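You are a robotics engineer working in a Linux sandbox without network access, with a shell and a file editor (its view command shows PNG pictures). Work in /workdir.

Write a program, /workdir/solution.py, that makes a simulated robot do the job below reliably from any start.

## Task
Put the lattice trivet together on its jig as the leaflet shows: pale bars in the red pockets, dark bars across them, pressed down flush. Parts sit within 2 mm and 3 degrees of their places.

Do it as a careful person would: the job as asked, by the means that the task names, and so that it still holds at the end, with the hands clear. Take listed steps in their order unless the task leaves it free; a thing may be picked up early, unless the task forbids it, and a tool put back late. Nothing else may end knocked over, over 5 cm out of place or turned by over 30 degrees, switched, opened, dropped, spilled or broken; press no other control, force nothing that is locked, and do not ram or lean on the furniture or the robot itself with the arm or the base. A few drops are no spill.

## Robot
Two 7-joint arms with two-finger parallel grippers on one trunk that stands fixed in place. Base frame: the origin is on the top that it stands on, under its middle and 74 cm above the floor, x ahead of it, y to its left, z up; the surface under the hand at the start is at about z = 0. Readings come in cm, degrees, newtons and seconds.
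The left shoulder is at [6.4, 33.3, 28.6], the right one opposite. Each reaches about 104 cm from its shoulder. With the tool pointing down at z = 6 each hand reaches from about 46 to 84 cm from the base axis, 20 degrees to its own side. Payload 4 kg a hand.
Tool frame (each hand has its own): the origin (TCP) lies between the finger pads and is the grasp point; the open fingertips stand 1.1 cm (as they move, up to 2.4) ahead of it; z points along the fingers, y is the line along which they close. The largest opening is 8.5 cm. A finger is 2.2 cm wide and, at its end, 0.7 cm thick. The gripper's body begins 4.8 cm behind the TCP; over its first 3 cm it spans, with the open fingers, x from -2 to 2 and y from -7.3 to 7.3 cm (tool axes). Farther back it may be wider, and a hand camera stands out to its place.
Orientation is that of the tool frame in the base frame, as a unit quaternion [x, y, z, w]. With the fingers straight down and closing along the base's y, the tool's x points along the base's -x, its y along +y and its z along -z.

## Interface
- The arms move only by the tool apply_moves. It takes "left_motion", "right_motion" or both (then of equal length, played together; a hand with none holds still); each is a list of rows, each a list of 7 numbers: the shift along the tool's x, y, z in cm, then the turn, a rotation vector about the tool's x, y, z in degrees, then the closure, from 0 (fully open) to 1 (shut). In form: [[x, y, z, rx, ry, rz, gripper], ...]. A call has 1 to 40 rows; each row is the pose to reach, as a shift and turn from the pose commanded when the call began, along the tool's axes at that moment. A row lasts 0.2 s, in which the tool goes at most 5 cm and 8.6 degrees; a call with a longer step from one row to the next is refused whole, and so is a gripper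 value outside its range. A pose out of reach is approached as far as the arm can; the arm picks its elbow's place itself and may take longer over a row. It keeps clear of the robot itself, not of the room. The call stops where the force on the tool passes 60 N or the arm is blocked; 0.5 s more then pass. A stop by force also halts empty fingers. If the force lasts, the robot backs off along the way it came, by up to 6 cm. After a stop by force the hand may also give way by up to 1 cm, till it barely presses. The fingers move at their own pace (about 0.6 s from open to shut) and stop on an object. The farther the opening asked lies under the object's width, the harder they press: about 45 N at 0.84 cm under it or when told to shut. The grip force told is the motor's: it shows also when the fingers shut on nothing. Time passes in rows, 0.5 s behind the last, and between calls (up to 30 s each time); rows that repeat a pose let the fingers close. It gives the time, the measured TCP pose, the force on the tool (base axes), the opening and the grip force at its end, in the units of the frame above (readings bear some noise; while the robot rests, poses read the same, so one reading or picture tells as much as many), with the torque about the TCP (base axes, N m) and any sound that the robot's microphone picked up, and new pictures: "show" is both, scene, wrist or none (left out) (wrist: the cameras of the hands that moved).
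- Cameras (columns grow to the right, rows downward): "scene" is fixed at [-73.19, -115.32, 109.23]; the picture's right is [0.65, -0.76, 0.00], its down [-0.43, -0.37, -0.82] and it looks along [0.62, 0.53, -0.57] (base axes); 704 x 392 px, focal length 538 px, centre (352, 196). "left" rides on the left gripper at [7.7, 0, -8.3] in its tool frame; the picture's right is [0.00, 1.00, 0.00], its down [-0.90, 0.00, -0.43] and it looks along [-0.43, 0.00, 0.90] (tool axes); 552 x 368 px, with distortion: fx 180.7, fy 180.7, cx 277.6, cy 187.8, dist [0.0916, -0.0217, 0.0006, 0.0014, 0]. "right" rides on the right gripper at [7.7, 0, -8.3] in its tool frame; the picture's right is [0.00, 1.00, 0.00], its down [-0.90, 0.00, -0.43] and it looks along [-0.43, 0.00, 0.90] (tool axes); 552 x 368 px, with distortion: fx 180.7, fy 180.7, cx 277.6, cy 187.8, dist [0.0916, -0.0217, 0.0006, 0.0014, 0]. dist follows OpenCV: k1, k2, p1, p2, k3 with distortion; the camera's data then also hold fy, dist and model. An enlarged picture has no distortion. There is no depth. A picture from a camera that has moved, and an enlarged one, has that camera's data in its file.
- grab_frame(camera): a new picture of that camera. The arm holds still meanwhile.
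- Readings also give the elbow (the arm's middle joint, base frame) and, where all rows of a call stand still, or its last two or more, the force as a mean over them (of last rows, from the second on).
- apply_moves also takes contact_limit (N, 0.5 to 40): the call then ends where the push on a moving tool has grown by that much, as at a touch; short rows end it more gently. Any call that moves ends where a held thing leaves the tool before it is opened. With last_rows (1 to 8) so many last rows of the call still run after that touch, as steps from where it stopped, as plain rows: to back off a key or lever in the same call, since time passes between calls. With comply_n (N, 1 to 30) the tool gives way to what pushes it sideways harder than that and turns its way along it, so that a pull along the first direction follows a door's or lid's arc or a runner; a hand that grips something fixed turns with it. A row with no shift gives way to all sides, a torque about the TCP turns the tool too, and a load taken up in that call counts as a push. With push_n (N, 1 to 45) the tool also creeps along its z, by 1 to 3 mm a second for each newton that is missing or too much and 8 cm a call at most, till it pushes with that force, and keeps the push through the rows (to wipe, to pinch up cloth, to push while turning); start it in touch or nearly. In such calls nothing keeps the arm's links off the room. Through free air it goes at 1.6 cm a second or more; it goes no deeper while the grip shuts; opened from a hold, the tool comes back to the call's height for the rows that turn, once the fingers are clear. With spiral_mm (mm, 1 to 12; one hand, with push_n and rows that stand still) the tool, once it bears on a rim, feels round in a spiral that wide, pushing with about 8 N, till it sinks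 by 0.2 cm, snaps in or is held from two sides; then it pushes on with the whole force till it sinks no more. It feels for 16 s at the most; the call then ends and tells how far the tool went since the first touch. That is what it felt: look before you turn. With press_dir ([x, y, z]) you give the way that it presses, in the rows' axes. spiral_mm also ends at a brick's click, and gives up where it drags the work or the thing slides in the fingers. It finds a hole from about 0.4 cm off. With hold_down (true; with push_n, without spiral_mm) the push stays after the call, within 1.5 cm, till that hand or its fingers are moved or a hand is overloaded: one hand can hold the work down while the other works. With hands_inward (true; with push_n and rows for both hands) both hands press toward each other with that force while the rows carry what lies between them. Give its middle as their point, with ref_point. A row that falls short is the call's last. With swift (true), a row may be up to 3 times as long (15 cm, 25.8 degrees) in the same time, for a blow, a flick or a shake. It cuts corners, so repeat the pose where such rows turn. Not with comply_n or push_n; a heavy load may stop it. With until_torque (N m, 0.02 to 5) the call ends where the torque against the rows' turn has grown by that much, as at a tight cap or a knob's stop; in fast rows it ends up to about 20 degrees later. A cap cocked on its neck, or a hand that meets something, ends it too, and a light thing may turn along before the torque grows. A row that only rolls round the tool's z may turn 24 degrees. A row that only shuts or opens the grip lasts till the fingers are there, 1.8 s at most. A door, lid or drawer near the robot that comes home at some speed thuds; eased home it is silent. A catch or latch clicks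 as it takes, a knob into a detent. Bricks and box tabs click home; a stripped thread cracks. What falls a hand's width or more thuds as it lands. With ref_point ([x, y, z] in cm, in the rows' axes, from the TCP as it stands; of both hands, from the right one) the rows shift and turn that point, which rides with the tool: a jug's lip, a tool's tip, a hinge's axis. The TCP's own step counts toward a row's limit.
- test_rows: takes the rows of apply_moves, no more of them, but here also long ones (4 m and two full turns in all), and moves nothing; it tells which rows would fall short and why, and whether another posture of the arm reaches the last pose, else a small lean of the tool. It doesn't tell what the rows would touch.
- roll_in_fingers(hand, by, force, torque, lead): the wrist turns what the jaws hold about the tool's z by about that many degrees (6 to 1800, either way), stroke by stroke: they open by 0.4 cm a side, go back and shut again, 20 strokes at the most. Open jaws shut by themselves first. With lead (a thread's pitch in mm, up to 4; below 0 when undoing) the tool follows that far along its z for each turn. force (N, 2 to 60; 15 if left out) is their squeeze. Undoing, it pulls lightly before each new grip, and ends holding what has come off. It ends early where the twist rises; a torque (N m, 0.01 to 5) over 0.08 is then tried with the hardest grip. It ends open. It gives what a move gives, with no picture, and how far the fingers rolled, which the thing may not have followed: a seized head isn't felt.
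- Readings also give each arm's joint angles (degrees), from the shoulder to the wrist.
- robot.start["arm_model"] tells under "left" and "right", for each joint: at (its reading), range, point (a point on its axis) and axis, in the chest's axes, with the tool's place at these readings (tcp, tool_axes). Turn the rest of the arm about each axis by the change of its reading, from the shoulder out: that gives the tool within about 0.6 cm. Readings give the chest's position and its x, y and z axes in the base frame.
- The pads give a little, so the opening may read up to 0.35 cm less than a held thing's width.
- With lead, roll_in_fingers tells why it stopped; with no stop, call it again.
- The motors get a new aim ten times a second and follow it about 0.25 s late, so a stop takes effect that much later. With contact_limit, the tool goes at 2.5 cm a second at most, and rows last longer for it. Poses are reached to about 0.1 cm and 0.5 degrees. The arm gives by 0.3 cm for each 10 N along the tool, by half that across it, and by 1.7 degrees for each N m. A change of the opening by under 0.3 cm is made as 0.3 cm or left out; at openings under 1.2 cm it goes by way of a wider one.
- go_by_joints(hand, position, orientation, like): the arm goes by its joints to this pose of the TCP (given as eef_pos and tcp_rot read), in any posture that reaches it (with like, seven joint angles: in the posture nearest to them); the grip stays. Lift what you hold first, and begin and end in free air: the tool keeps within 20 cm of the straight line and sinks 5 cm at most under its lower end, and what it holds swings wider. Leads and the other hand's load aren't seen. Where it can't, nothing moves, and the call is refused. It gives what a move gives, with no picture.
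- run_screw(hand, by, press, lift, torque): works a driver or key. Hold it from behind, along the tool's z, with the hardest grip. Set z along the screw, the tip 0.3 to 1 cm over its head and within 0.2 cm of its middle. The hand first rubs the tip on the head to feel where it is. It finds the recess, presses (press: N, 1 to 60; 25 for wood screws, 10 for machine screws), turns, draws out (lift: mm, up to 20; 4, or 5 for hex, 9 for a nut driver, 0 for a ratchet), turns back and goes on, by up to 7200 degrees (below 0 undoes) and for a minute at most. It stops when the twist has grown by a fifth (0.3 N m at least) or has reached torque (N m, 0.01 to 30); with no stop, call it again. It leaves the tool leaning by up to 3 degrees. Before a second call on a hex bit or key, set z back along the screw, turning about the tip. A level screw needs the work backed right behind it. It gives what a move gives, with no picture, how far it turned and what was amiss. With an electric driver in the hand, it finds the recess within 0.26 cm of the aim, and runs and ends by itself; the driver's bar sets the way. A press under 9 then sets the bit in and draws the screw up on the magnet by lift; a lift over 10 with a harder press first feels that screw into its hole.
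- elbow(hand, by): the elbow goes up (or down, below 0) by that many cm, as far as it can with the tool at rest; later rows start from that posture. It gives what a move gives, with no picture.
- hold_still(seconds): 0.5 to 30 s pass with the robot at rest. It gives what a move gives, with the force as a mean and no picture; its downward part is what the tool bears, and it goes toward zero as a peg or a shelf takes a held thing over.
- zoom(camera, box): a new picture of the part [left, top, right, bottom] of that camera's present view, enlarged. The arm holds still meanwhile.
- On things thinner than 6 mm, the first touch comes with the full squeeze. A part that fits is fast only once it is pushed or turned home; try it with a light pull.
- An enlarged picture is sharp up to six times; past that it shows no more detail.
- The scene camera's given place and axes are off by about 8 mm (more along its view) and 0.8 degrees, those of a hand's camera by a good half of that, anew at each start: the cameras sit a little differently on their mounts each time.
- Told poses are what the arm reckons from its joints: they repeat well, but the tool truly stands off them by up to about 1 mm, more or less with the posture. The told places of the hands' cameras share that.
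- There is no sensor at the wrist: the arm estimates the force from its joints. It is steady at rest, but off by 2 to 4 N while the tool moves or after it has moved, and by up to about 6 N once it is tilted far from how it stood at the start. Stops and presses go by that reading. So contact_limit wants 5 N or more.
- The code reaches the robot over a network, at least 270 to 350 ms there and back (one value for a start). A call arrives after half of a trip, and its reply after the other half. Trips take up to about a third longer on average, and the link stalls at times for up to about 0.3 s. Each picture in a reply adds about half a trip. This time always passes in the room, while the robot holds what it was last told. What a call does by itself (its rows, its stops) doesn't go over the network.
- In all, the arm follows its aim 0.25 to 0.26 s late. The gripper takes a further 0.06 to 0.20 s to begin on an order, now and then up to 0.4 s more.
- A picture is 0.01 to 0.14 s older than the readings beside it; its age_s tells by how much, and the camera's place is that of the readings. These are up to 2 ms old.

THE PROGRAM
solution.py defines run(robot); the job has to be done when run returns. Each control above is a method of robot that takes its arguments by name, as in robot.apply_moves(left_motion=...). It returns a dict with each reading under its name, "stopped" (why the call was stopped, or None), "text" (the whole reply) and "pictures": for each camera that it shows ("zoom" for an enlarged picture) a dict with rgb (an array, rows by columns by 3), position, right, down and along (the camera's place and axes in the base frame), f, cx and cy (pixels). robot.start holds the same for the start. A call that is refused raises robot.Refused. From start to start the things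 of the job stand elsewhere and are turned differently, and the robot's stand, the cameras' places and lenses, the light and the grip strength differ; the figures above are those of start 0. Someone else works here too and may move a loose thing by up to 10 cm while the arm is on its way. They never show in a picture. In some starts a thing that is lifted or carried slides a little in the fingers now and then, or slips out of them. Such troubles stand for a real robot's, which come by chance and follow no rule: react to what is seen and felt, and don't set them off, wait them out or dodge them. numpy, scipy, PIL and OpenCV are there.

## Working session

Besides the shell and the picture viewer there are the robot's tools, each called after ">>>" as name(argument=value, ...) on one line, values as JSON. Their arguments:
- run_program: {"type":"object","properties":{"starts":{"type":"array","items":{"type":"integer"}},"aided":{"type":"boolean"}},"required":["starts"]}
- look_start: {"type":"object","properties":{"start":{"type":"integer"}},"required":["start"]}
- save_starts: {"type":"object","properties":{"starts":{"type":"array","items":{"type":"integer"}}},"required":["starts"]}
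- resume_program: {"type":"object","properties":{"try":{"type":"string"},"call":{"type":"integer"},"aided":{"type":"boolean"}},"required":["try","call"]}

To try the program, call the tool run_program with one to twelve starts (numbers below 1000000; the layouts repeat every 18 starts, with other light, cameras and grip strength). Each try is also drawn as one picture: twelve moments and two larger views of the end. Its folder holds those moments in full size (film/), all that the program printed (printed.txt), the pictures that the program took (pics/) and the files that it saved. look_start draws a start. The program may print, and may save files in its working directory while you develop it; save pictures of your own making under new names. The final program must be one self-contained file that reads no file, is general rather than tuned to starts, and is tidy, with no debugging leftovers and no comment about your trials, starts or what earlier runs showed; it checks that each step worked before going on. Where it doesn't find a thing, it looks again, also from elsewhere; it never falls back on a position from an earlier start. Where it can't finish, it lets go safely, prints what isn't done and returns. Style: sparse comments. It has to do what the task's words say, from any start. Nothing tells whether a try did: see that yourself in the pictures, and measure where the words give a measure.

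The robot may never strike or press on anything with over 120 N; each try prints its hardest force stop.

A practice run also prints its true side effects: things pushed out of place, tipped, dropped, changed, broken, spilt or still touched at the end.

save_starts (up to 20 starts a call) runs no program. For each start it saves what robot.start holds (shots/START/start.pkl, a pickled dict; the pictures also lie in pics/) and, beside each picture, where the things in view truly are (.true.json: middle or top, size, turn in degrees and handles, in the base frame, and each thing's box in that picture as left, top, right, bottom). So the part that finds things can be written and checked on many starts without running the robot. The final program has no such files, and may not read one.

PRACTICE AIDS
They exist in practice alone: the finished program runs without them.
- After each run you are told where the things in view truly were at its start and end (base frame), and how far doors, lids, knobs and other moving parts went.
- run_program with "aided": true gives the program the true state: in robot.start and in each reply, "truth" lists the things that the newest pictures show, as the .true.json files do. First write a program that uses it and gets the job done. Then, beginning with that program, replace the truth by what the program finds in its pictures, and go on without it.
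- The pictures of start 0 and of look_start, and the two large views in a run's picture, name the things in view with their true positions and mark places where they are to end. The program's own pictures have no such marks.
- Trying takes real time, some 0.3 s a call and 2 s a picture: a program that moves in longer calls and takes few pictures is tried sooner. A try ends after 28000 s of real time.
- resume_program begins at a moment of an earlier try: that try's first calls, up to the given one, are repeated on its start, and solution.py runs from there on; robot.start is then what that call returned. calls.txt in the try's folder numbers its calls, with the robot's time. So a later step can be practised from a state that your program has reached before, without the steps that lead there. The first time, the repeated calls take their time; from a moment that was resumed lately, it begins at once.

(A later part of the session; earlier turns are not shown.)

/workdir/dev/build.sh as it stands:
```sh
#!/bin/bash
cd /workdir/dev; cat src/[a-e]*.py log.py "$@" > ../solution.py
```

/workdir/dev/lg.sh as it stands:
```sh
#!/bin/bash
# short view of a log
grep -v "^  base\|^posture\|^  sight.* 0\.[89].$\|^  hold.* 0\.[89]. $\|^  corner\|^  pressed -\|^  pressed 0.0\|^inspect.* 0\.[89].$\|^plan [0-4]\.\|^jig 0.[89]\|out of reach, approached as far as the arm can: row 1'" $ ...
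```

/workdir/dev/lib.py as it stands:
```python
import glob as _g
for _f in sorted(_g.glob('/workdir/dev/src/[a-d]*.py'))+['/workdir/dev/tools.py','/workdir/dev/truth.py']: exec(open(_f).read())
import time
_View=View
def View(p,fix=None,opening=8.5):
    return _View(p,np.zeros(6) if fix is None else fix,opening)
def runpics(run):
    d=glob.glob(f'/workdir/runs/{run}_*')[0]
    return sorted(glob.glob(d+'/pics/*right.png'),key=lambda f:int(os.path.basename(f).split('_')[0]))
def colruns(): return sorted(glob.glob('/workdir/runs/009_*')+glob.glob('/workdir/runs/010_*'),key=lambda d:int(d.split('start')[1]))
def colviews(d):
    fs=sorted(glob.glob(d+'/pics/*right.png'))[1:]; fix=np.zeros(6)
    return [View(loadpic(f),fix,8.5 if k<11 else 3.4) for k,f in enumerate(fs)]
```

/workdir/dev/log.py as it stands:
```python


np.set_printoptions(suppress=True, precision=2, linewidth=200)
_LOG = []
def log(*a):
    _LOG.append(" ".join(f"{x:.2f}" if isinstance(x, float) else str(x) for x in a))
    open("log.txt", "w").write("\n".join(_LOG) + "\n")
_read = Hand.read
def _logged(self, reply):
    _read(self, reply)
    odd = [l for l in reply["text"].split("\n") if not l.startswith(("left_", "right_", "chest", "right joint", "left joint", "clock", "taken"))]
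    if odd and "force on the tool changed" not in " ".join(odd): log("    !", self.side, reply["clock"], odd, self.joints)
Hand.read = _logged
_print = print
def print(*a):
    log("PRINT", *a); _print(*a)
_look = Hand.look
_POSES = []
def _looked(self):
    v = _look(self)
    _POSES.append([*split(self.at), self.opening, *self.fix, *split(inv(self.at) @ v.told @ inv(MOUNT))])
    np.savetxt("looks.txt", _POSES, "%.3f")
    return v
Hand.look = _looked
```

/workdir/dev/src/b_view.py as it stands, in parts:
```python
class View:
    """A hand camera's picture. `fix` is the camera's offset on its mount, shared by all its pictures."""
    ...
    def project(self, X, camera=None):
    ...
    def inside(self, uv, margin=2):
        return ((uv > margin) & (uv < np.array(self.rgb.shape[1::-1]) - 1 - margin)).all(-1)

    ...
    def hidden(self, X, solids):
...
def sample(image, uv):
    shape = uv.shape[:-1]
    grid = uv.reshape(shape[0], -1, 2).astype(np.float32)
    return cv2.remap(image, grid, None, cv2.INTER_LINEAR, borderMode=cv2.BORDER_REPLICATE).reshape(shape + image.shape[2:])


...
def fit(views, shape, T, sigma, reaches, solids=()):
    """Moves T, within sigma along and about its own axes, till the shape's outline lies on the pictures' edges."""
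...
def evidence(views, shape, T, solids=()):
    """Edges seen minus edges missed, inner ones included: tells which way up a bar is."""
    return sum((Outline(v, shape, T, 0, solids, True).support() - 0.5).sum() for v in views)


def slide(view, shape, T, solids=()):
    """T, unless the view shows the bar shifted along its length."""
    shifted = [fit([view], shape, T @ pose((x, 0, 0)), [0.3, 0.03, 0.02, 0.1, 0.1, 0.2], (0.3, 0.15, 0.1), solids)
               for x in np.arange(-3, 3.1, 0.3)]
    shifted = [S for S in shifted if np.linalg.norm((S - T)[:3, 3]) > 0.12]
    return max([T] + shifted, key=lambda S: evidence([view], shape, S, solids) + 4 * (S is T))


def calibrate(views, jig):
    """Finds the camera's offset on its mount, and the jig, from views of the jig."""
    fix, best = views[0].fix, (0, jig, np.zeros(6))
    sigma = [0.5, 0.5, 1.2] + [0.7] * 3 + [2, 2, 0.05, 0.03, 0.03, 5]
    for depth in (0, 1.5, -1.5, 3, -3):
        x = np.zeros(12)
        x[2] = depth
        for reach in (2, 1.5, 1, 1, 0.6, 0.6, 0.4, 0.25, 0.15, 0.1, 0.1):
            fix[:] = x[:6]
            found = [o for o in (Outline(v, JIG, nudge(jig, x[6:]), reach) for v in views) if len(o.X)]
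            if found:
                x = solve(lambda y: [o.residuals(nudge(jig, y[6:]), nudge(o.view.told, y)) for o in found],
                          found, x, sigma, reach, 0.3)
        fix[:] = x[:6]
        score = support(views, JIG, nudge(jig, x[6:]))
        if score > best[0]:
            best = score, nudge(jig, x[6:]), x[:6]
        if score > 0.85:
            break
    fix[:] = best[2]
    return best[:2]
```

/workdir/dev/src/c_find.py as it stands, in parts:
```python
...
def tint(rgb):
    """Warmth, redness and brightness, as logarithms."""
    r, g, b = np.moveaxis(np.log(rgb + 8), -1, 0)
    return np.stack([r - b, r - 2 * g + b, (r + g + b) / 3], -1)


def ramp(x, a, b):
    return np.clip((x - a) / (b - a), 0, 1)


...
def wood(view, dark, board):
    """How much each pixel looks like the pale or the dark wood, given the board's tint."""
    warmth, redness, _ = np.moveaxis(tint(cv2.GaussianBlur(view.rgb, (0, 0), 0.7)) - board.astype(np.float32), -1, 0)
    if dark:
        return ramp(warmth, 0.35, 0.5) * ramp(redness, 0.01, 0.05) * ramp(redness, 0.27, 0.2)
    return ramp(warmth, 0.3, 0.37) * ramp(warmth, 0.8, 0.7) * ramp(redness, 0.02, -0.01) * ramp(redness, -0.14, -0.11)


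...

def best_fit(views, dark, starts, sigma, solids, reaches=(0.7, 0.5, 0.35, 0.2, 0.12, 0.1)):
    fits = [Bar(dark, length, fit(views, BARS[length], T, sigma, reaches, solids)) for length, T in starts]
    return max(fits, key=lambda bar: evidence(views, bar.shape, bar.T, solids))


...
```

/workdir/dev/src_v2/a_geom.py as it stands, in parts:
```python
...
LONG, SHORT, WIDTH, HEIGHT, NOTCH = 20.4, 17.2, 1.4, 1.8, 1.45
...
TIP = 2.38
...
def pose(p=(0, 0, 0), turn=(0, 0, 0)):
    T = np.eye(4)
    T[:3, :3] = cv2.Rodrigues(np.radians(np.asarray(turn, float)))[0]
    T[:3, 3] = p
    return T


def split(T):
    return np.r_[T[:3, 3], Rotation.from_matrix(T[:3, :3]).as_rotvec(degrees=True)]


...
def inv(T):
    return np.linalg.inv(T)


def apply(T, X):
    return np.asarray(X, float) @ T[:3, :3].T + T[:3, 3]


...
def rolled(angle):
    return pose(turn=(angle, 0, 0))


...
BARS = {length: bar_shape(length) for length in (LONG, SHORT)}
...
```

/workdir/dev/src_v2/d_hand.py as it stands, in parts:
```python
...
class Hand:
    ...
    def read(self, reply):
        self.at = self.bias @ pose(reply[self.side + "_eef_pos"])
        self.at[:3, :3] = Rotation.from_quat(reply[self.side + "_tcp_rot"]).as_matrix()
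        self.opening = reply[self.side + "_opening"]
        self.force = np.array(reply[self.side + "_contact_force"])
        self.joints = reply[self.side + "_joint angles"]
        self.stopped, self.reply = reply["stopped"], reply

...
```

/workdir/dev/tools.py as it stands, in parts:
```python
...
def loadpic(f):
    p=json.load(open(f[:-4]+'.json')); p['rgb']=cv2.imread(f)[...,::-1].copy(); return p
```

>>> run_program(starts=[36,38,50,51])

```text
start 36: the program ran to its end; ended at 387 s after 197 calls; force stops 0; side effects: none; picture: runs/020_start36/film.png
truly, at the start (base frame, cm): short maple bar middle [22.7, 2.0, 2.3], turned -90.0 degrees; long maple bar middle [15.8, 10.7, 2.3], turned 97.0 degrees; long maple bar middle [34.6, 6.0, 2.3], turned -103.0 degrees; short maple bar middle [27.9, 2.0, 2.3], turned -90.0 degrees; short walnut bar middle [26.0, -43.7, 2.3], turned 0.0 degrees; long walnut bar middle [26.0, -38.5, 2.3], turned 0.0 degrees; long walnut bar middle [26.0, -54.1, 2.3], turned 0.0 degrees; short walnut bar middle [26.0, -48.9, 2.3], turned 0.0 degrees; trivet leaflet middle [63.9, -25.9, 13.3], turned -97.0 degrees; trivet jig middle [28.0, -22.0, 2.5], turned -90.0 degrees; trivet board middle [30.0, -22.0, 1.1], turned -90.0 degrees; orange t-shirt middle [65.0, -64.8, 4.3], its own corners (two of the hem, then the upper outer ends) [[54.4, -62.6, 0.8], [76.5, -59.8, 1.7], [71.0, -65.3, 0.7], [61.6, -65.2, 0.7]], the middle of its top edge [74.5, -67.6, 0.8], 17% lying open; plywood crate middle [65.0, -64.0, 2.8], turned 180.0 degrees
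truly, at the end (base frame, cm): short maple bar middle [34.3, -22.0, 3.9], turned -90.0 degrees; long maple bar middle [30.1, -22.0, 3.9], turned 90.0 degrees; long maple bar middle [25.9, -22.0, 3.9], turned -90.0 degrees; short maple bar middle [21.7, -22.0, 3.9], turned -90.0 degrees; short walnut bar middle [28.0, -15.7, 3.9], turned 0.0 degrees; long walnut bar middle [28.0, -19.9, 3.9], turned 0.0 degrees; long walnut bar middle [28.0, -24.1, 3.9], turned 0.0 degrees; short walnut bar middle [28.0, -28.3, 3.9], turned 0.0 degrees; trivet jig middle [28.0, -22.0, 2.5], turned -90.0 degrees; trivet board middle [30.0, -22.0, 1.1], turned -90.0 degrees; truck chassis middle [39.5, 55.0, 18.5], turned 93.0 degrees; truck chassis middle [39.5, 55.0, 16.7], turned 90.0 degrees; truck chassis middle [39.5, 55.0, 14.9], turned 90.0 degrees; packing cloth middle [59.9, 63.1, 14.1], its own corners [[73.5, 47.5, 14.1], [73.7, 77.5, 14.1], [47.3, 78.3, 14.1], [47.1, 48.2, 14.1]], 100% lying open; trivet leaflet middle [63.9, -25.9, 13.3], turned -97.0 degrees
The trivet is put together.

start 38: the program ran to its end; ended at 503 s after 246 calls; force stops 0; side effects: none; picture: runs/020_start38/film.png
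truly, at the start (base frame, cm): short maple bar middle [22.7, 2.0, 2.3], turned -90.0 degrees; long maple bar middle [17.5, 2.0, 2.3], turned -90.0 degrees; long maple bar middle [41.0, 6.1, 2.3], turned 18.0 degrees; short maple bar middle [27.9, 2.0, 2.3], turned -90.0 degrees; short walnut bar middle [26.0, -43.7, 2.3], turned 0.0 degrees; long walnut bar middle [26.0, -38.5, 2.3], turned 0.0 degrees; long walnut bar middle [26.0, -54.1, 2.3], turned 0.0 degrees; short walnut bar middle [26.0, -48.9, 2.3], turned 0.0 degrees; orange t-shirt middle [65.0, -64.8, 4.3], its own corners (two of the hem, then the upper outer ends) [[54.4, -62.6, 0.8], [76.5, -59.8, 1.7], [71.0, -65.3, 0.7], [61.6, -65.2, 0.7]], the middle of its top edge [74.5, -67.6, 0.8], 17% lying open; plywood crate middle [65.0, -64.0, 2.8], turned 180.0 degrees; trivet leaflet middle [59.8, -24.6, 13.3], turned -89.0 degrees; trivet jig middle [28.0, -22.0, 2.5], turned -90.0 degrees; trivet board middle [30.0, -22.0, 1.1], turned -90.0 degrees
truly, at the end (base frame, cm): short maple bar middle [34.2, -22.0, 3.9], turned -90.0 degrees; long maple bar middle [25.8, -22.0, 3.9], turned -90.0 degrees; long maple bar middle [30.0, -22.0, 3.9], turned 90.0 degrees; short maple bar middle [21.6, -22.0, 3.9], turned -90.0 degrees; short walnut bar middle [27.9, -15.7, 3.9], turned 0.0 degrees; long walnut bar middle [27.9, -19.9, 3.9], turned 0.0 degrees; long walnut bar middle [27.9, -24.1, 3.9], turned 0.0 degrees; short walnut bar middle [27.9, -28.3, 3.9], turned 0.0 degrees; trivet jig middle [28.0, -22.0, 2.5], turned -90.0 degrees; trivet board middle [30.0, -22.0, 1.1], turned -90.0 degrees; trivet leaflet middle [59.8, -24.6, 13.3], turned -89.0 degrees; packing cloth middle [59.9, 63.1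, 14.1], its own corners [[73.5, 47.5, 14.1], [73.7, 77.5, 14.1], [47.3, 78.3, 14.1], [47.1, 48.2, 14.1]], 100% lying open
Setback: the short pale bar is no longer where it was
Setback: the bar has slid in the fingers
The trivet is put together.

start 50: the program ran to its end; ended at 375 s after 183 calls; force stops 0; side effects: none; picture: runs/020_start50/film.png
truly, at the start (base frame, cm): short maple bar middle [11.1, 13.9, 2.3], turned -45.0 degrees; long maple bar middle [3.5, 12.9, 2.3], turned 150.0 degrees; long maple bar middle [25.2, 28.7, 2.3], turned 40.0 degrees; short maple bar middle [14.8, 17.6, 2.3], turned -45.0 degrees; short walnut bar middle [45.8, -16.0, 2.3], turned 45.0 degrees; long walnut bar middle [42.1, -12.4, 2.3], turned 45.0 degrees; long walnut bar middle [53.1, -23.4, 2.3], turned 45.0 degrees; short walnut bar middle [49.4, -19.7, 2.3], turned 45.0 degrees; trivet leaflet middle [56.0, 24.9, 13.3], turned -45.0 degrees; trivet jig middle [31.8, 0.7, 2.5], turned -45.0 degrees; trivet board middle [33.2, 2.1, 1.1], turned -45.0 degrees
truly, at the end (base frame, cm): short maple bar middle [36.2, 5.2, 3.9], turned -45.0 degrees; long maple bar middle [33.3, 2.2, 3.9], turned 135.0 degrees; long maple bar middle [30.3, -0.8, 3.9], turned -45.0 degrees; short maple bar middle [27.3, -3.8, 3.9], turned -45.0 degrees; short walnut bar middle [27.3, 5.2, 3.9], turned 45.0 degrees; long walnut bar middle [30.3, 2.2, 3.9], turned 45.0 degrees; long walnut bar middle [33.2, -0.8, 3.9], turned 45.0 degrees; short walnut bar middle [36.2, -3.8, 3.9], turned 45.0 degrees; trivet jig middle [31.8, 0.7, 2.5], turned -45.0 degrees; trivet board middle [33.2, 2.1, 1.1], turned -45.0 degrees; trivet leaflet middle [56.0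, 24.9, 13.3], turned -45.0 degrees; folded orange t-shirt middle [22.8, 55.3, 3.1], turned 136.0 degrees; toy mallet middle [40.5, 61.9, 1.7], turned 135.0 degrees; folded orange t-shirt middle [21.6, 55.1, 1.0], turned 134.0 degrees
The trivet is put together.

start 51: the program ran to its end; ended at 441 s after 207 calls; force stops 0; side effects: none; picture: runs/020_start51/film.png
truly, at the start (base frame, cm): short maple bar middle [14.6, 10.4, 2.3], turned -45.0 degrees; long maple bar middle [2.4, 10.3, 2.3], turned 142.0 degrees; long maple bar middle [22.1, 19.1, 2.3], turned 141.0 degrees; short maple bar middle [18.3, 14.1, 2.3], turned -45.0 degrees; short walnut bar middle [49.3, -19.6, 2.3], turned 45.0 degrees; long walnut bar middle [45.6, -15.9, 2.3], turned 45.0 degrees; long walnut bar middle [56.6, -26.9, 2.3], turned 45.0 degrees; short walnut bar middle [53.0, -23.3, 2.3], turned 45.0 degrees; trivet leaflet middle [53.3, 26.4, 13.3], turned -46.0 degrees; trivet jig middle [35.4, -2.8, 2.5], turned -45.0 degrees; trivet board middle [36.8, -1.4, 1.1], turned -45.0 degrees
truly, at the end (base frame, cm): short maple bar middle [39.7, 1.6, 3.9], turned -45.0 degrees; long maple bar middle [36.8, -1.3, 3.9], turned 135.0 degrees; long maple bar middle [33.8, -4.3, 3.9], turned 135.0 degrees; short maple bar middle [30.9, -7.3, 3.9], turned -45.0 degrees; short walnut bar middle [30.8, 1.6, 3.9], turned 45.0 degrees; long walnut bar middle [33.8, -1.3, 3.9], turned 45.0 degrees; long walnut bar middle [36.8, -4.3, 3.9], turned 45.0 degrees; short walnut bar middle [39.8, -7.3, 3.9], turned 45.0 degrees; trivet jig middle [35.3, -2.8, 2.5], turned -45.0 degrees; trivet board middle [36.8, -1.4, 1.1], turned -45.0 degrees; folded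 orange t-shirt middle [26.3, 51.8, 3.1], turned 136.0 degrees; folded orange t-shirt middle [25.1, 51.6, 1.0], turned 134.0 degrees; toy mallet middle [44.0, 58.3, 1.7], turned 135.0 degrees; trivet leaflet middle [53.3, 26.4, 13.3], turned -46.0 degrees
The trivet is put together.
```

```bash
cd /workdir; sed -i 's/\\|^  corner/\\|^  corner\\|^ pick.*\\[0. *0. *1.4\\]\\|^  down .0. 0.. .[ -]*0.[0-9]* *[ -]*0.[0-9]* *\\(-\\|0.0\\|0. \\)\\|^inspect (True.* 0.[0-3].$\\|^  press -0.0/' dev/lg.sh; for s in 36 38 50 51; do echo == $s; dev/lg.sh runs/020_start$s 150 | tail -n +3; done
```

```text
== 36
 pick long pale bar [34.73 6.03 2.3 -0. -0. 77.01] 0.00 [4.2 0. 1.4] 3.40
 pick short pale bar [28. 2.03 2.3 0. -0. 89.99] -0.00 [4.2 -7. 1.4] 3.40
 pick long dark bar [26.06 -38.49 2.3 0. 0. -0.01] 180.00 [4.2 -7. 1.4] 3.40
 pick long dark bar [26.06 -54.16 2.3 0. 0. -0.07] 180.00 [4.2 0. 1.4] 3.40
 pick short dark bar [26.06 -43.72 2.3 0. 0. -0.02] -180.00 [0. -7. 1.4] 3.40
 pick short dark bar [26.05 -48.94 2.3 0. -0. -0.08] 180.00 [0. -7. 1.4] 3.40
plan 6.00 [23.19 -28.24 7.37] (array([0.01, 23.99, 0. ]), np.float64(-0.02850741444499652)) twist -16.80
 press 0.04 [1.4 1.5 1.1]
PRINT The trivet is put together.
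== 38
 pick long pale bar [17.51 2.08 2.3 0. 0. 90.18] 0.00 [4.2 0. 1.4] 3.40
 pick long pale bar [41.02 6.17 2.3 -0. 0. 18.28] -0.00 [-4.2 0. 1.4] 3.40
 pick short pale bar [27.88 2.07 2.3 0. -0. 89.98] 0.00 [4.2 -7. 1.4] 3.40
 sight [-2.03 0.46 -0. -0. 0. -0.35] 0.09
PRINT Setback: the short pale bar is no longer where it was
bars [23. 2. 2.] 5 3 short pale[15.9 3.2 2.3 90.1]-0
inspect (False, -6.3) [0.01, 0.13, 0.31] 0.12
 pick long dark bar [26.02 -38.38 2.3 0. 0. -0.01] -180.00 [4.2 -7. 1.4] 3.40
 pick long dark bar [26.02 -54.02 2.3 -0. 0. 0. ] 180.00 [4.2 0. 1.4] 3.40
 hold [1. -0.03 -0. -0.01 -0. 0.21] 0.89 MOVED
PRINT Setback: the bar has slid in the fingers
 set down [0.02 0.01 0.05 -0.2 -0.09 0.26] [32. -38.87 2.37 179.96 0.08 -0.05]
bars [32. -39. 2.] 3 5 short dark[26. -43.6 2.3 0. ]180 long dark[31. -38.9 2.3 -0. ]-180 short dark[26. -48.9 2.3 0. ]180
 pick long dark bar [31.05 -38.91 2.3 -0. -0. -0.04] -180.00 [4.2 0. 1.4] 3.40
 pick short dark bar [26. -43.64 2.3 0. -0. 0.01] 180.00 [0. -7. 1.4] 3.40
 pick short dark bar [25.99 -48.87 2.3 -0. -0. 0.03] 180.00 [0. -7. 1.4] 3.40
plan 6.00 [23.13 -28.19 7.38] (array([-0.02, 24.04, 0. ]), np.float64(0.03868120230616531)) twist -16.93
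 press 0.04 [0.1 1.7 -0.6]
PRINT The trivet is put together.
== 50
 pick short pale bar [14.75 17.62 2.3 0. -0. 135.07] -0.00 [-4.2 0. 1.4] 3.40
PRINT The trivet is put together.
== 51
 pick long pale bar [2.39 10.25 2.3 -0. 0. 141.89] 0.00 [4.2 0. 1.4] 3.40
PRINT The trivet is put together.
```

```bash
cd /workdir; python - <<'E'
p='dev/src/b_view.py'; s=open(p).read()
i=s.index('def slide('); j=s.index('def calibrate')
s=s[:i]+s[j:]
open(p,'w').write(s)
p='dev/src/c_find.py'; s=open(p).read()
s=s.replace('''def best_fit(''','''def slide(view, shape, T, solids=()):
    """T, unless the view's edges and colours show the bar shifted along its length."""
    hues = tint(cv2.GaussianBlur(view.rgb, (0, 0), 1))[..., :2]
    axis = np.outer(np.arange(0.1 + shape.boxes[0, 0, 0], shape.boxes[0, 1, 0], 0.2), (1, 0, 0))

    def colours(S):
        uv = view.project(apply(S, axis))
        return sample(hues, uv[None])[0, view.inside(uv) & ~view.hidden(apply(S, axis), solids)]

    def merit(S):
        alike = ramp(np.linalg.norm(colours(S) - own, axis=1), 0.25, 0.12)
        return evidence([view], shape, S, solids) + (alike - 0.5).sum() + 3 * (S is T)

    if len(colours(T)) < 5:
        return T
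    own = np.median(colours(T), 0)
    shifted = [fit([view], shape, T @ pose((x, 0, 0)), [0.3, 0.03, 0.02, 0.1, 0.1, 0.2], (0.3, 0.15, 0.1), solids)
               for x in np.arange(-3, 3.1, 0.3)]
    return max([T] + [S for S in shifted if np.linalg.norm((S - T)[:3, 3]) > 0.12], key=merit)


def best_fit(''',1)
open(p,'w').write(s)
E
cat > dev/t12.py <<'E'
exec(open('/workdir/dev/lib.py').read())
import collections
stat=collections.Counter()
for d in sorted(glob.glob('runs/017_start[23][80]')+glob.glob('runs/020_*')+glob.glob('runs/016_*')):
    L=np.loadtxt(d+'/looks.txt')
    fs=sorted(glob.glob(d+'/pics/*right.png'),key=lambda f:int(os.path.basename(f).split('_')[0]))[1:]
    if len(fs)!=len(L): print('skip',d); continue
    for l,f in zip(L,fs):
        if l[6]>2 or l[6]<1: continue
        v=View(loadpic(f),l[7:13].copy(),l[6])
        dark=wood(v,True,np.array([-.3,-.02,0]))  # unused
        best=None
        for length in BARS:
          for roll in (0,180):
            for off in (0,4.2,-4.2):
              for lean in (0,7,-7):
                g=v.tool@inv(grasp0(off,lean))@rolled(roll) if False else None
        break
E
cat >> dev/log.py <<'E'
import pickle
_HELD, _slide = [], slide
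def slide(view, shape, T, solids=()):
    S = _slide(view, shape, T, solids)
    _HELD.append((len(_POSES) - 1, shape.boxes[0, 1, 0] * 2, T, S, len(solids)))
    pickle.dump(_HELD, open("slides.pkl", "wb"))
    return S
E
cat > dev/t12.py <<'E'
exec(open('/workdir/dev/lib.py').read())
for d in ('runs/017_start28','runs/020_start38','runs/020_start36'):
    L=np.loadtxt(d+'/looks.txt')
    fs=sorted(glob.glob(d+'/pics/*right.png'),key=lambda f:int(os.path.basename(f).split('_')[0]))[1:]
    for l,f in zip(L,fs):
        if l[6]<2 and abs(l[0]-32.2)<.5 and abs(l[1]+24)<.5:
            v=View(loadpic(f),l[7:13].copy(),1.4); shape=BARS[LONG]
            guess=v.tool@pose((-4.2,0,TIP-1.4+0.9)); out=[]
            for x in (0,.4,-.4,1,-1,2,-2):
                T = fit([v], shape, guess@pose((x,0,0)), [0.08, 0.1, 0.06, 0.5, 0.3, 0.5], (0.3, 0.15, 0.1, 0.06))
                out.append(split(inv(guess)@slide(v,shape,T))[0])
            print(os.path.basename(f),np.round(out,2))
E
python dev/t12.py
```

```text
175_right.png [-0.06 -0.07 -0.07  1.09 -0.07 -0.07 -0.07]
206_right.png [-0.04 -0.04 -0.04 -0.04 -0.04 -0.04 -0.04]
208_right.png [-0.04 -0.04 -0.04 -0.04 -0.04 -0.04 -0.04]
179_right.png [0.03 0.03 0.03 0.03 0.03 0.03 0.03]
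181_right.png [ 0.03  0.04 -0.36  1.06  0.04  0.04  0.04]
213_right.png [0.03 0.03 0.03 0.04 0.03 0.03 0.03]
215_right.png [ 0.03  0.04 -0.32  0.04  0.04  0.04  0.04]
158_right.png [-0.1  -0.11 -0.11 -0.11 -0.11 -0.11 -0.11]
160_right.png [-0.1  -0.11 -0.11 -0.11 -0.11 -0.11 -0.11]
```

```bash
cd /workdir; sed -i 's/solids) + (alike - 0.5).sum() + 3/solids) + (2 * alike - 1).sum() + 3/' dev/src/c_find.py; python dev/t12.py | head -5; dev/build.sh; python -c "import solution"
```

```text
175_right.png [-0.06 -0.07 -0.07 -0.07 -0.07 -0.07 -0.07]
206_right.png [-0.04 -0.04 -0.04 -0.04 -0.04 -0.04 -0.04]
208_right.png [-0.04 -0.04 -0.04 -0.04 -0.04 -0.04 -0.04]
179_right.png [0.03 0.03 0.03 0.03 0.03 0.03 0.03]
181_right.png [0.03 0.04 0.04 1.06 0.04 0.04 0.04]
```

>>> run_program(starts=[39,40,41,42,44,45,48,52])

```text
start 39: the program ran to its end; ended at 471 s after 228 calls; force stops 0; side effects: none; picture: runs/021_start39/film.png
truly, at the start (base frame, cm): short maple bar middle [27.7, 2.0, 2.3], turned -90.0 degrees; long maple bar middle [22.5, 2.0, 2.3], turned -90.0 degrees; long maple bar middle [35.4, 5.0, 2.3], turned 72.0 degrees; short maple bar middle [46.6, 6.0, 2.3], turned 83.0 degrees; short walnut bar middle [31.0, -43.7, 2.3], turned 0.0 degrees; long walnut bar middle [31.0, -38.5, 2.3], turned 0.0 degrees; long walnut bar middle [31.0, -54.1, 2.3], turned 0.0 degrees; short walnut bar middle [31.0, -48.9, 2.3], turned 0.0 degrees; trivet leaflet middle [66.0, -26.7, 13.3], turned -88.0 degrees; trivet jig middle [33.0, -22.0, 2.5], turned -90.0 degrees; trivet board middle [35.0, -22.0, 1.1], turned -90.0 degrees; orange t-shirt middle [70.0, -64.8, 4.3], its own corners (two of the hem, then the upper outer ends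) [[59.4, -62.6, 0.8], [81.5, -59.7, 1.7], [76.0, -65.2, 0.7], [66.7, -65.2, 0.7]], the middle of its top edge [79.6, -67.6, 0.8], 17% lying open; plywood crate middle [70.0, -64.0, 2.8], turned 180.0 degrees
truly, at the end (base frame, cm): short maple bar middle [26.6, -22.0, 3.9], turned -90.0 degrees; long maple bar middle [30.8, -22.0, 3.9], turned -90.0 degrees; long maple bar middle [35.0, -22.0, 3.9], turned 90.0 degrees; short maple bar middle [39.2, -22.0, 3.9], turned 90.0 degrees; short walnut bar middle [32.9, -15.7, 3.9], turned 0.0 degrees; long walnut bar middle [32.9, -19.9, 3.9], turned 0.0 degrees; long walnut bar middle [32.9, -24.1, 3.9], turned 0.0 degrees; short walnut bar middle [32.9, -28.3, 3.9], turned 0.0 degrees; trivet jig middle [33.0, -22.0, 2.5], turned -90.0 degrees; trivet board middle [35.0, -22.0, 1.1], turned -90.0 degrees; truck chassis middle [36.0, 55.0, 16.7], turned 91.0 degrees; truck chassis middle [36.0, 55.0, 14.9], turned 92.0 degrees; truck chassis middle [44.5, 55.0, 14.9], turned 90.0 degrees; wheel tray middle [13.0, 57.0, 16.3], turned 89.0 degrees; trivet leaflet middle [66.0, -26.7, 13.3], turned -88.0 degrees; packing cloth middle [64.9, 63.1, 14.1], its own corners [[78.5, 47.5, 14.1], [78.7, 77.5, 14.1], [52.3, 78.3, 14.1], [52.1, 48.3, 14.1]], 100% lying open
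Setback: the short pale bar slipped from the fingers
Setback: the short pale bar is no longer where it was
The trivet is put together.

start 40: the program ran to its end; ended at 455 s after 223 calls; force stops 0; side effects: none; picture: runs/021_start40/film.png
truly, at the start (base frame, cm): short maple bar middle [14.6, 10.4, 2.3], turned -45.0 degrees; long maple bar middle [4.5, 13.5, 2.3], turned 139.0 degrees; long maple bar middle [21.1, 23.8, 2.3], turned 102.0 degrees; short maple bar middle [18.3, 14.1, 2.3], turned -45.0 degrees; short walnut bar middle [49.3, -19.6, 2.3], turned 45.0 degrees; long walnut bar middle [45.6, -15.9, 2.3], turned 45.0 degrees; long walnut bar middle [56.6, -26.9, 2.3], turned 45.0 degrees; short walnut bar middle [53.0, -23.3, 2.3], turned 45.0 degrees; trivet leaflet middle [60.0, 22.0, 13.3], turned -47.0 degrees; trivet jig middle [35.4, -2.8, 2.5], turned -45.0 degrees; trivet board middle [36.8, -1.4, 1.1], turned -45.0 degrees
truly, at the end (base frame, cm): short maple bar middle [39.7, 1.6, 3.9], turned -45.0 degrees; long maple bar middle [36.8, -1.4, 3.9], turned 135.0 degrees; long maple bar middle [33.8, -4.3, 3.9], turned 135.0 degrees; short maple bar middle [30.8, -7.3, 3.9], turned -45.0 degrees; short walnut bar middle [30.8, 1.6, 3.9], turned 45.0 degrees; long walnut bar middle [33.8, -1.4, 3.9], turned 45.0 degrees; long walnut bar middle [36.8, -4.3, 3.9], turned 45.0 degrees; short walnut bar middle [39.7, -7.3, 3.9], turned 45.0 degrees; trivet jig middle [35.3, -2.8, 2.5], turned -45.0 degrees; trivet board middle [36.8, -1.4, 1.1], turned -45.0 degrees; trivet leaflet middle [60.0, 22.0, 13.3], turned -47.0 degrees; folded orange t-shirt middle [26.3, 51.8, 3.1], turned 136.0 degrees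; folded orange t-shirt middle [25.1, 51.6, 1.0], turned 134.0 degrees; toy mallet middle [44.0, 58.3, 1.7], turned 135.0 degrees
Setback: the long dark bar slipped from the fingers
The trivet is put together.

start 41: the program ran to its end; ended at 360 s after 185 calls; force stops 0; side effects: none; picture: runs/021_start41/film.png
truly, at the start (base frame, cm): short maple bar middle [14.6, 10.4, 2.3], turned -45.0 degrees; long maple bar middle [11.0, 6.7, 2.3], turned -45.0 degrees; long maple bar middle [24.7, 20.2, 2.3], turned 98.0 degrees; short maple bar middle [18.3, 14.1, 2.3], turned -45.0 degrees; short walnut bar middle [49.3, -19.6, 2.3], turned 45.0 degrees; long walnut bar middle [45.6, -15.9, 2.3], turned 45.0 degrees; long walnut bar middle [56.6, -26.9, 2.3], turned 45.0 degrees; short walnut bar middle [53.0, -23.3, 2.3], turned 45.0 degrees; trivet leaflet middle [57.0, 26.5, 13.3], turned -49.0 degrees; trivet jig middle [35.4, -2.8, 2.5], turned -45.0 degrees; trivet board middle [36.8, -1.4, 1.1], turned -45.0 degrees
truly, at the end (base frame, cm): short maple bar middle [39.8, 1.6, 3.9], turned -45.0 degrees; long maple bar middle [36.8, -1.4, 3.9], turned -45.0 degrees; long maple bar middle [33.8, -4.4, 3.9], turned 135.0 degrees; short maple bar middle [30.9, -7.3, 3.9], turned -45.0 degrees; short walnut bar middle [30.9, 1.6, 3.9], turned 45.0 degrees; long walnut bar middle [33.8, -1.4, 3.9], turned 45.0 degrees; long walnut bar middle [36.8, -4.4, 3.9], turned 45.0 degrees; short walnut bar middle [39.8, -7.3, 3.9], turned 45.0 degrees; trivet jig middle [35.3, -2.8, 2.5], turned -45.0 degrees; trivet board middle [36.8, -1.4, 1.1], turned -45.0 degrees; trivet leaflet middle [57.0, 26.5, 13.3], turned -49.0 degrees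; folded orange t-shirt middle [26.3, 51.8, 3.1], turned 136.0 degrees; folded orange t-shirt middle [25.1, 51.6, 1.0], turned 134.0 degrees; toy mallet middle [44.0, 58.3, 1.7], turned 135.0 degrees
The trivet is put together.

start 42: the program ran to its end; ended at 426 s after 206 calls; force stops 0; side effects: none; picture: runs/021_start42/film.png
truly, at the start (base frame, cm): short maple bar middle [14.6, 10.4, 2.3], turned -45.0 degrees; long maple bar middle [11.0, 6.7, 2.3], turned -45.0 degrees; long maple bar middle [22.8, 26.9, 2.3], turned -58.0 degrees; short maple bar middle [18.3, 14.1, 2.3], turned -45.0 degrees; short walnut bar middle [49.3, -19.6, 2.3], turned 45.0 degrees; long walnut bar middle [45.6, -15.9, 2.3], turned 45.0 degrees; long walnut bar middle [56.6, -26.9, 2.3], turned 45.0 degrees; short walnut bar middle [53.0, -23.3, 2.3], turned 45.0 degrees; trivet leaflet middle [57.6, 18.2, 13.3], turned -44.0 degrees; trivet jig middle [35.4, -2.8, 2.5], turned -45.0 degrees; trivet board middle [36.8, -1.4, 1.1], turned -45.0 degrees
truly, at the end (base frame, cm): short maple bar middle [39.7, 1.6, 3.9], turned -45.0 degrees; long maple bar middle [33.8, -4.3, 3.9], turned -45.0 degrees; long maple bar middle [36.8, -1.4, 3.9], turned -45.0 degrees; short maple bar middle [30.8, -7.3, 3.9], turned -45.0 degrees; short walnut bar middle [30.8, 1.6, 3.9], turned 45.0 degrees; long walnut bar middle [33.8, -1.4, 3.9], turned 45.0 degrees; long walnut bar middle [36.8, -4.3, 3.9], turned 45.0 degrees; short walnut bar middle [39.7, -7.3, 3.9], turned 45.0 degrees; trivet jig middle [35.3, -2.8, 2.5], turned -45.0 degrees; trivet board middle [36.8, -1.4, 1.1], turned -45.0 degrees; trivet leaflet middle [57.6, 18.2, 13.3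], turned -44.0 degrees; folded orange t-shirt middle [26.3, 51.8, 3.1], turned 136.0 degrees; folded orange t-shirt middle [25.1, 51.6, 1.0], turned 134.0 degrees; toy mallet middle [44.0, 58.3, 1.7], turned 135.0 degrees
Setback: the short pale bar slipped from the fingers
The trivet is put together.

start 44: the program ran to its end; ended at 370 s after 183 calls; force stops 0; side effects: none; picture: runs/021_start44/film.png
truly, at the start (base frame, cm): short maple bar middle [17.3, 11.8, 2.3], turned -40.0 degrees; long maple bar middle [16.6, -9.7, 0.9], turned 145.0 degrees; long maple bar middle [22.0, 17.8, 2.3], turned -45.0 degrees; short maple bar middle [29.0, 23.9, 2.3], turned 98.0 degrees; short walnut bar middle [49.3, -19.6, 2.3], turned 45.0 degrees; long walnut bar middle [45.6, -15.9, 2.3], turned 45.0 degrees; long walnut bar middle [56.6, -26.9, 2.3], turned 45.0 degrees; short walnut bar middle [53.0, -23.3, 2.3], turned 45.0 degrees; trivet leaflet middle [63.1, 21.5, 13.3], turned -54.0 degrees; trivet jig middle [35.4, -2.8, 2.5], turned -45.0 degrees; trivet board middle [36.8, -1.4, 1.1], turned -45.0 degrees
truly, at the end (base frame, cm): short maple bar middle [30.8, -7.3, 3.9], turned -45.0 degrees; long maple bar middle [33.8, -4.3, 3.9], turned 135.0 degrees; long maple bar middle [36.8, -1.3, 3.9], turned -45.0 degrees; short maple bar middle [39.7, 1.6, 3.9], turned 135.0 degrees; short walnut bar middle [30.8, 1.6, 3.9], turned 45.0 degrees; long walnut bar middle [33.8, -1.3, 3.9], turned 45.0 degrees; long walnut bar middle [36.8, -4.3, 3.9], turned 45.0 degrees; short walnut bar middle [39.7, -7.3, 3.9], turned 45.0 degrees; trivet jig middle [35.3, -2.8, 2.5], turned -45.0 degrees; trivet board middle [36.8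, -1.4, 1.1], turned -45.0 degrees; trivet leaflet middle [63.1, 21.5, 13.3], turned -54.0 degrees; folded orange t-shirt middle [26.3, 51.8, 3.1], turned 136.0 degrees; folded orange t-shirt middle [25.1, 51.6, 1.0], turned 134.0 degrees; toy mallet middle [44.0, 58.3, 1.7], turned 135.0 degrees
The trivet is put together.

start 45: the program ran to its end; ended at 458 s after 225 calls; force stops 0; side effects: none; picture: runs/021_start45/film.png
truly, at the start (base frame, cm): short maple bar middle [13.1, 13.7, 2.3], turned -70.0 degrees; long maple bar middle [7.4, 4.4, 2.3], turned 127.0 degrees; long maple bar middle [19.9, 17.4, 2.3], turned 139.0 degrees; short maple bar middle [24.7, 23.2, 2.3], turned 123.0 degrees; short walnut bar middle [49.3, -19.6, 2.3], turned 45.0 degrees; long walnut bar middle [45.6, -15.9, 2.3], turned 45.0 degrees; long walnut bar middle [56.6, -26.9, 2.3], turned 45.0 degrees; short walnut bar middle [53.0, -23.3, 2.3], turned 45.0 degrees; trivet leaflet middle [52.4, 25.1, 13.3], turned -41.0 degrees; trivet jig middle [35.4, -2.8, 2.5], turned -45.0 degrees; trivet board middle [36.8, -1.4, 1.1], turned -45.0 degrees
truly, at the end (base frame, cm): short maple bar middle [30.8, -7.3, 3.9], turned -45.0 degrees; long maple bar middle [36.8, -1.4, 3.9], turned 135.0 degrees; long maple bar middle [33.8, -4.3, 3.9], turned 135.0 degrees; short maple bar middle [39.7, 1.6, 3.9], turned 135.0 degrees; short walnut bar middle [30.8, 1.6, 3.9], turned 45.0 degrees; long walnut bar middle [33.8, -1.4, 3.9], turned 45.0 degrees; long walnut bar middle [36.8, -4.3, 3.9], turned 45.0 degrees; short walnut bar middle [39.7, -7.3, 3.9], turned 45.0 degrees; trivet jig middle [35.3, -2.8, 2.5], turned -45.0 degrees; trivet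 board middle [36.8, -1.4, 1.1], turned -45.0 degrees; trivet leaflet middle [52.4, 25.1, 13.3], turned -41.0 degrees; folded orange t-shirt middle [26.3, 51.8, 3.1], turned 136.0 degrees; folded orange t-shirt middle [25.1, 51.6, 1.0], turned 134.0 degrees; toy mallet middle [44.0, 58.3, 1.7], turned 135.0 degrees
Setback: the long pale bar is no longer where it was
Setback: the short dark bar slipped from the fingers
The trivet is put together.

start 48: the program ran to its end; ended at 414 s after 204 calls; force stops 0; side effects: none; picture: runs/021_start48/film.png
truly, at the start (base frame, cm): short maple bar middle [21.5, 26.7, 2.3], turned -23.0 degrees; long maple bar middle [18.0, -8.9, 0.9], turned -44.0 degrees; long maple bar middle [19.4, 7.1, 2.3], turned 25.0 degrees; short maple bar middle [11.4, 13.8, 2.3], turned 73.0 degrees; short walnut bar middle [49.3, -19.6, 2.3], turned 45.0 degrees; long walnut bar middle [45.6, -15.9, 2.3], turned 45.0 degrees; long walnut bar middle [56.6, -26.9, 2.3], turned 45.0 degrees; short walnut bar middle [53.0, -23.3, 2.3], turned 45.0 degrees; trivet leaflet middle [61.8, 18.0, 13.3], turned -50.0 degrees; trivet jig middle [35.4, -2.8, 2.5], turned -45.0 degrees; trivet board middle [36.8, -1.4, 1.1], turned -45.0 degrees
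truly, at the end (base frame, cm): short maple bar middle [39.7, 1.6, 3.9], turned -45.0 degrees; long maple bar middle [36.7, -1.3, 3.9], turned -45.0 degrees; long maple bar middle [33.8, -4.3, 3.9], turned -45.0 degrees; short maple bar middle [30.8, -7.3, 3.9], turned 135.0 degrees; short walnut bar middle [30.8, 1.7, 3.9], turned 45.0 degrees; long walnut bar middle [33.8, -1.3, 3.9], turned 45.0 degrees; long walnut bar middle [36.7, -4.3, 3.9], turned 45.0 degrees; short walnut bar middle [39.7, -7.3, 3.9], turned 45.0 degrees; trivet jig middle [35.3, -2.8, 2.5], turned -45.0 degrees; trivet board middle [36.8, -1.4, 1.1], turned -45.0 degrees; trivet leaflet middle [61.8, 18.0, 13.3], turned -50.0 degrees; folded orange t-shirt middle [26.3, 51.8, 3.1], turned 136.0 degrees; folded orange t-shirt middle [25.1, 51.6, 1.0], turned 134.0 degrees; toy mallet middle [44.0, 58.3, 1.7], turned 135.0 degrees
The trivet is put together.

start 52: the program ran to its end; ended at 604 s after 276 calls; force stops 0; side effects: none; picture: runs/021_start52/film.png
truly, at the start (base frame, cm): short maple bar middle [27.7, 2.0, 2.3], turned -90.0 degrees; long maple bar middle [14.9, 7.1, 0.7], turned -99.0 degrees; long maple bar middle [38.1, 2.0, 2.3], turned -90.0 degrees; short maple bar middle [32.9, 2.0, 2.3], turned -90.0 degrees; short walnut bar middle [31.0, -43.7, 2.3], turned 0.0 degrees; long walnut bar middle [31.0, -38.5, 2.3], turned 0.0 degrees; long walnut bar middle [31.0, -54.1, 2.3], turned 0.0 degrees; short walnut bar middle [31.0, -48.9, 2.3], turned 0.0 degrees; orange t-shirt middle [70.0, -64.8, 4.3], its own corners (two of the hem, then the upper outer ends) [[59.4, -62.6, 0.8], [81.5, -59.8, 1.7], [76.0, -65.3, 0.7], [66.6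, -65.2, 0.7]], the middle of its top edge [79.5, -67.6, 0.8], 17% lying open; trivet jig middle [33.0, -22.0, 2.5], turned -90.0 degrees; trivet board middle [35.0, -22.0, 1.1], turned -90.0 degrees; trivet leaflet middle [65.3, -27.9, 13.3], turned -94.0 degrees; plywood crate middle [70.0, -64.0, 2.8], turned 180.0 degrees; folded orange t-shirt middle [65.2, 23.0, 3.1], turned 91.0 degrees
truly, at the end (base frame, cm): short maple bar middle [39.2, -22.0, 3.9], turned -90.0 degrees; long maple bar middle [35.0, -22.0, 3.9], turned -90.0 degrees; long maple bar middle [30.8, -22.0, 3.9], turned -90.0 degrees; short maple bar middle [26.6, -22.0, 3.9], turned -90.0 degrees; short walnut bar middle [32.9, -15.7, 3.9], turned 0.0 degrees; long walnut bar middle [32.9, -19.9, 3.9], turned 0.0 degrees; long walnut bar middle [32.9, -24.1, 3.9], turned 0.0 degrees; short walnut bar middle [32.9, -28.3, 3.9], turned 0.0 degrees; trivet jig middle [32.9, -22.0, 2.5], turned -90.0 degrees; trivet board middle [35.0, -22.0, 1.1], turned -90.0 degrees; truck chassis middle [36.0, 55.0, 18.5], turned 92.0 degrees; truck chassis middle [44.5, 55.0, 18.5], turned 93.0 degrees; truck chassis middle [44.5, 55.0, 16.7], turned 90.0 degrees; truck chassis middle [44.5, 55.0, 14.9], turned 90.0 degrees; trivet leaflet middle [65.3, -27.9, 13.3], turned -94.0 degrees; packing cloth middle [64.9, 63.1, 14.1], its own corners [[78.5, 47.4, 14.1], [78.7, 77.5, 14.1], [52.3, 78.3, 14.1], [52.1, 48.2, 14.1]], 100% lying open
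Setback: the long pale bar is no longer where it was
Setback: the short pale bar slipped from the fingers
The trivet is put together.
```

```bash
cd /workdir; for s in 39 40 41 42 44 45 48 52; do echo == $s; dev/lg.sh runs/021_start$s 150 | tail -n +3 | grep -v "^inspect (False.* 0.[0-2].$\|^ press 0.0\|pick.*\[-*4.2 0. 1.4\]\|put together"; done
```

```text
== 39
 ! right 157.50 ['stopped in row 4 (right hand): the held thing left the tool; the commanded pose is now the measured one'] [53.6, 35.0, -10.8, 103.0,
PRINT Setback: the short pale bar slipped from the fingers
bars [28. 6. 9.] 6 2 short pale[46.4 6. 2.3 83.3]-0 short pale[27.5 2.3 2.3 90.2]0
 pick short pale bar [27.53 2.31 2.3 -0. -0. 90.15] 0.00 [0. -7. 1.4] 3.40
 sight [-1.59 0.23 -0. 0. 0. 0.12] 0.08
PRINT Setback: the short pale bar is no longer where it was
bars [47. 6. 2.] 5 3 short pale[37.5 4.2 2.3 81.7]-0
 pressed 0.18 [-0.6 -1. 2.4]
 down [0.04 0. ] [0.02 0.01 -0.08 -0.04 -0.45 -0.13] [-0.4 -0.1 3.4]
 down [0.04 0. ] [0.05 0.01 0.01 0.07 0.2 0.02] [0.3 -1.2 0.8]
== 40
 ! right 264.50 ['stopped in row 4 (right hand): the held thing left the tool; the commanded pose is now the measured one'] [5.1, 40.2, -2.6, 90.8, 2.
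PRINT Setback: the long dark bar slipped from the fingers
bars [56. -27. 9.] 3 5 short dark[49.2 -19.5 2.3 44.9]-180 short dark[52.9 -23.2 2.3 44.9]180 long dark[57.4 -27.6 2.1 45.2]-90
inspect (True, -2.1) [0.07, 0.12, 0.13] 0.42
plan 15.00 [57.38 -27.64 4.18] (array([-0., -0., -0.]), np.float64(45.233852198515635)) twist 38.90
 pick long dark bar [57.38 -27.64 2.1 0. -0. 45.23] -90.00 [0. 0. 1.] 3.80
 pressed 0.31 [1.8 -0.1 1. ]
 hold [-0.18 -0. 0.1 0.01 -0.43 0.04] 0.77 
 pressed 0.22 [1.1 0.4 -0.4]
== 41
inspect (True, 2.1) [0.04, 0.13, 0.07] 0.40
inspect (True, 6.3) [0.03, 0.04, 0.1] 0.40
== 42
 hold [-0.01 0.02 -0.3 -0.06 -0.11 0.01] 0.93 MOVED
 ! right 164.30 ['stopped in row 4 (right hand): the held thing left the tool; the commanded pose is now the measured one'] [59.6, 40.9, -25.4, 95.1, 
PRINT Setback: the short pale bar slipped from the fingers
bars [18. 14. 9.] 6 2 short pale[18.2 14.1 2.3 134.8]0 short pale[14.5 10.4 2.3 135. ]-0
 pressed 0.23 [0.5 1.5 0.6]
 pressed 0.15 [1.6 1.9 0.7]
== 44
== 45
 sight [-0.46 -0.51 -0. -0. -0. -1.53] 0.41
PRINT Setback: the long pale bar is no longer where it was
bars [20. 17. 2.] 8 0 long pale[7.4 4.4 2.3 127. ]0 short pale[24.8 23.2 2.3 122.9]0 short pale[13.2 13.7 2.3 110. ]-0 long pale[23. 17.6 2.3 139. ]0
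plan 6.76 [11.93 -1.58 4.18] (array([-0., 0., 0.]), np.float64(-52.976065252579104)) twist -133.09
 pick long pale bar [7.41 4.41 2.3 -0. 0. 127.02] 0.00 [7.5 0. 1.4] 3.40
inspect (True, 6.3) [0.02, 0.08, 0.17] 0.40
 ! right 384.60 ['stopped in row 5 (right hand): the held thing left the tool; the commanded pose is now the measured one'] [27.6, 33.2, 2.4, 106.0, -
PRINT Setback: the short dark bar slipped from the fingers
bars [45. -14. 9.] 1 7 short dark[49.2 -18.6 2.3 45.3]180
== 48
 touch -0.00 [-4.61 0.98 0. ]
 dragged [-4.35 1.08 -0.01] [5.5 -1.4 11.8]
bars [18. -9. 1.] 8 0 long pale[19.5 7.2 2.3 25.2]0 long pale[13.5 -7.9 0.9 137.5]-0
 down [0. 0.] [0. -0.13 0.26 -0.41 -0.58 -0.22] [2.2 0.1 1.4]
== 52
plan 16.00 [15.19 7.12 2.78] (array([-0., -0., -0.]), np.float64(80.74609907726975)) twist 3.01
 pick long pale bar [15.19 7.12 0.7 -0. 0. 80.75] -90.00 [0. 0. 1.] 2.90
 sight [-0.02 -0.1 0. 0. 0. -0.53] 0.18
PRINT Setback: the long pale bar is no longer where it was
bars [15. 7. 1.] 7 1 short pale[33. 2. 2.3 90. ]-0 long pale[15. 7.2 0.7 80.5]-90 short pale[27.8 2.1 2.3 89.9]-0
plan 16.40 [14.27 3.02 2.78] (array([-0., -0., -0.]), np.float64(80.46168516992304)) twist 2.69
 pick long pale bar [14.97 7.16 0.7 -0. -0. 80.46] -90.00 [-4.2 0. 1. ] 3.80
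 hold [0.04 0.29 0.02 0.07 0.07 3.32] 0.85 MOVED
 ! right 275.20 ['stopped in row 6 (right hand): the held thing left the tool; the commanded pose is now the measured one'] [23.1, 26.2, -11.5, 121.9,
PRINT Setback: the short pale bar slipped from the fingers
bars [36. -14. 9.] 5 3 short pale[32.8 -8. 3.7 91.5]86
plan 15.00 [32.83 -7.66 5.66] (array([-10.47, -0.32, -0. ]), np.float64(91.7343524899416)) twist 47.60
 pick short pale bar [32.84 -8.03 3.67 -8.38 8.13 91.45] 86.07 [0. 0. 1.12] 3.89
 sight [-0. -0.05 0. 0. -0. -0.09] 0.72
 hold [-0.05 0.03 -0.21 -0.08 0.04 -0.12] 0.88 MOVED
 hold [0.22 -0.02 0.04 -0.02 -0.04 0.03] 0.89 MOVED
 hold [-0.08 -0.01 0.02 -0.01 -0. 0.13] 0.79 
 pressed 0.15 [0.5 0.4 1.2]
 hold [0. -0.02 1.13 -0.07 0.88 0.11] 0.96 MOVED
 set down [-0. -0.09 -0.06 0.34 0.19 -0.19] [33.04 -43.96 2.28 179.94 -0.11 0.01]
```

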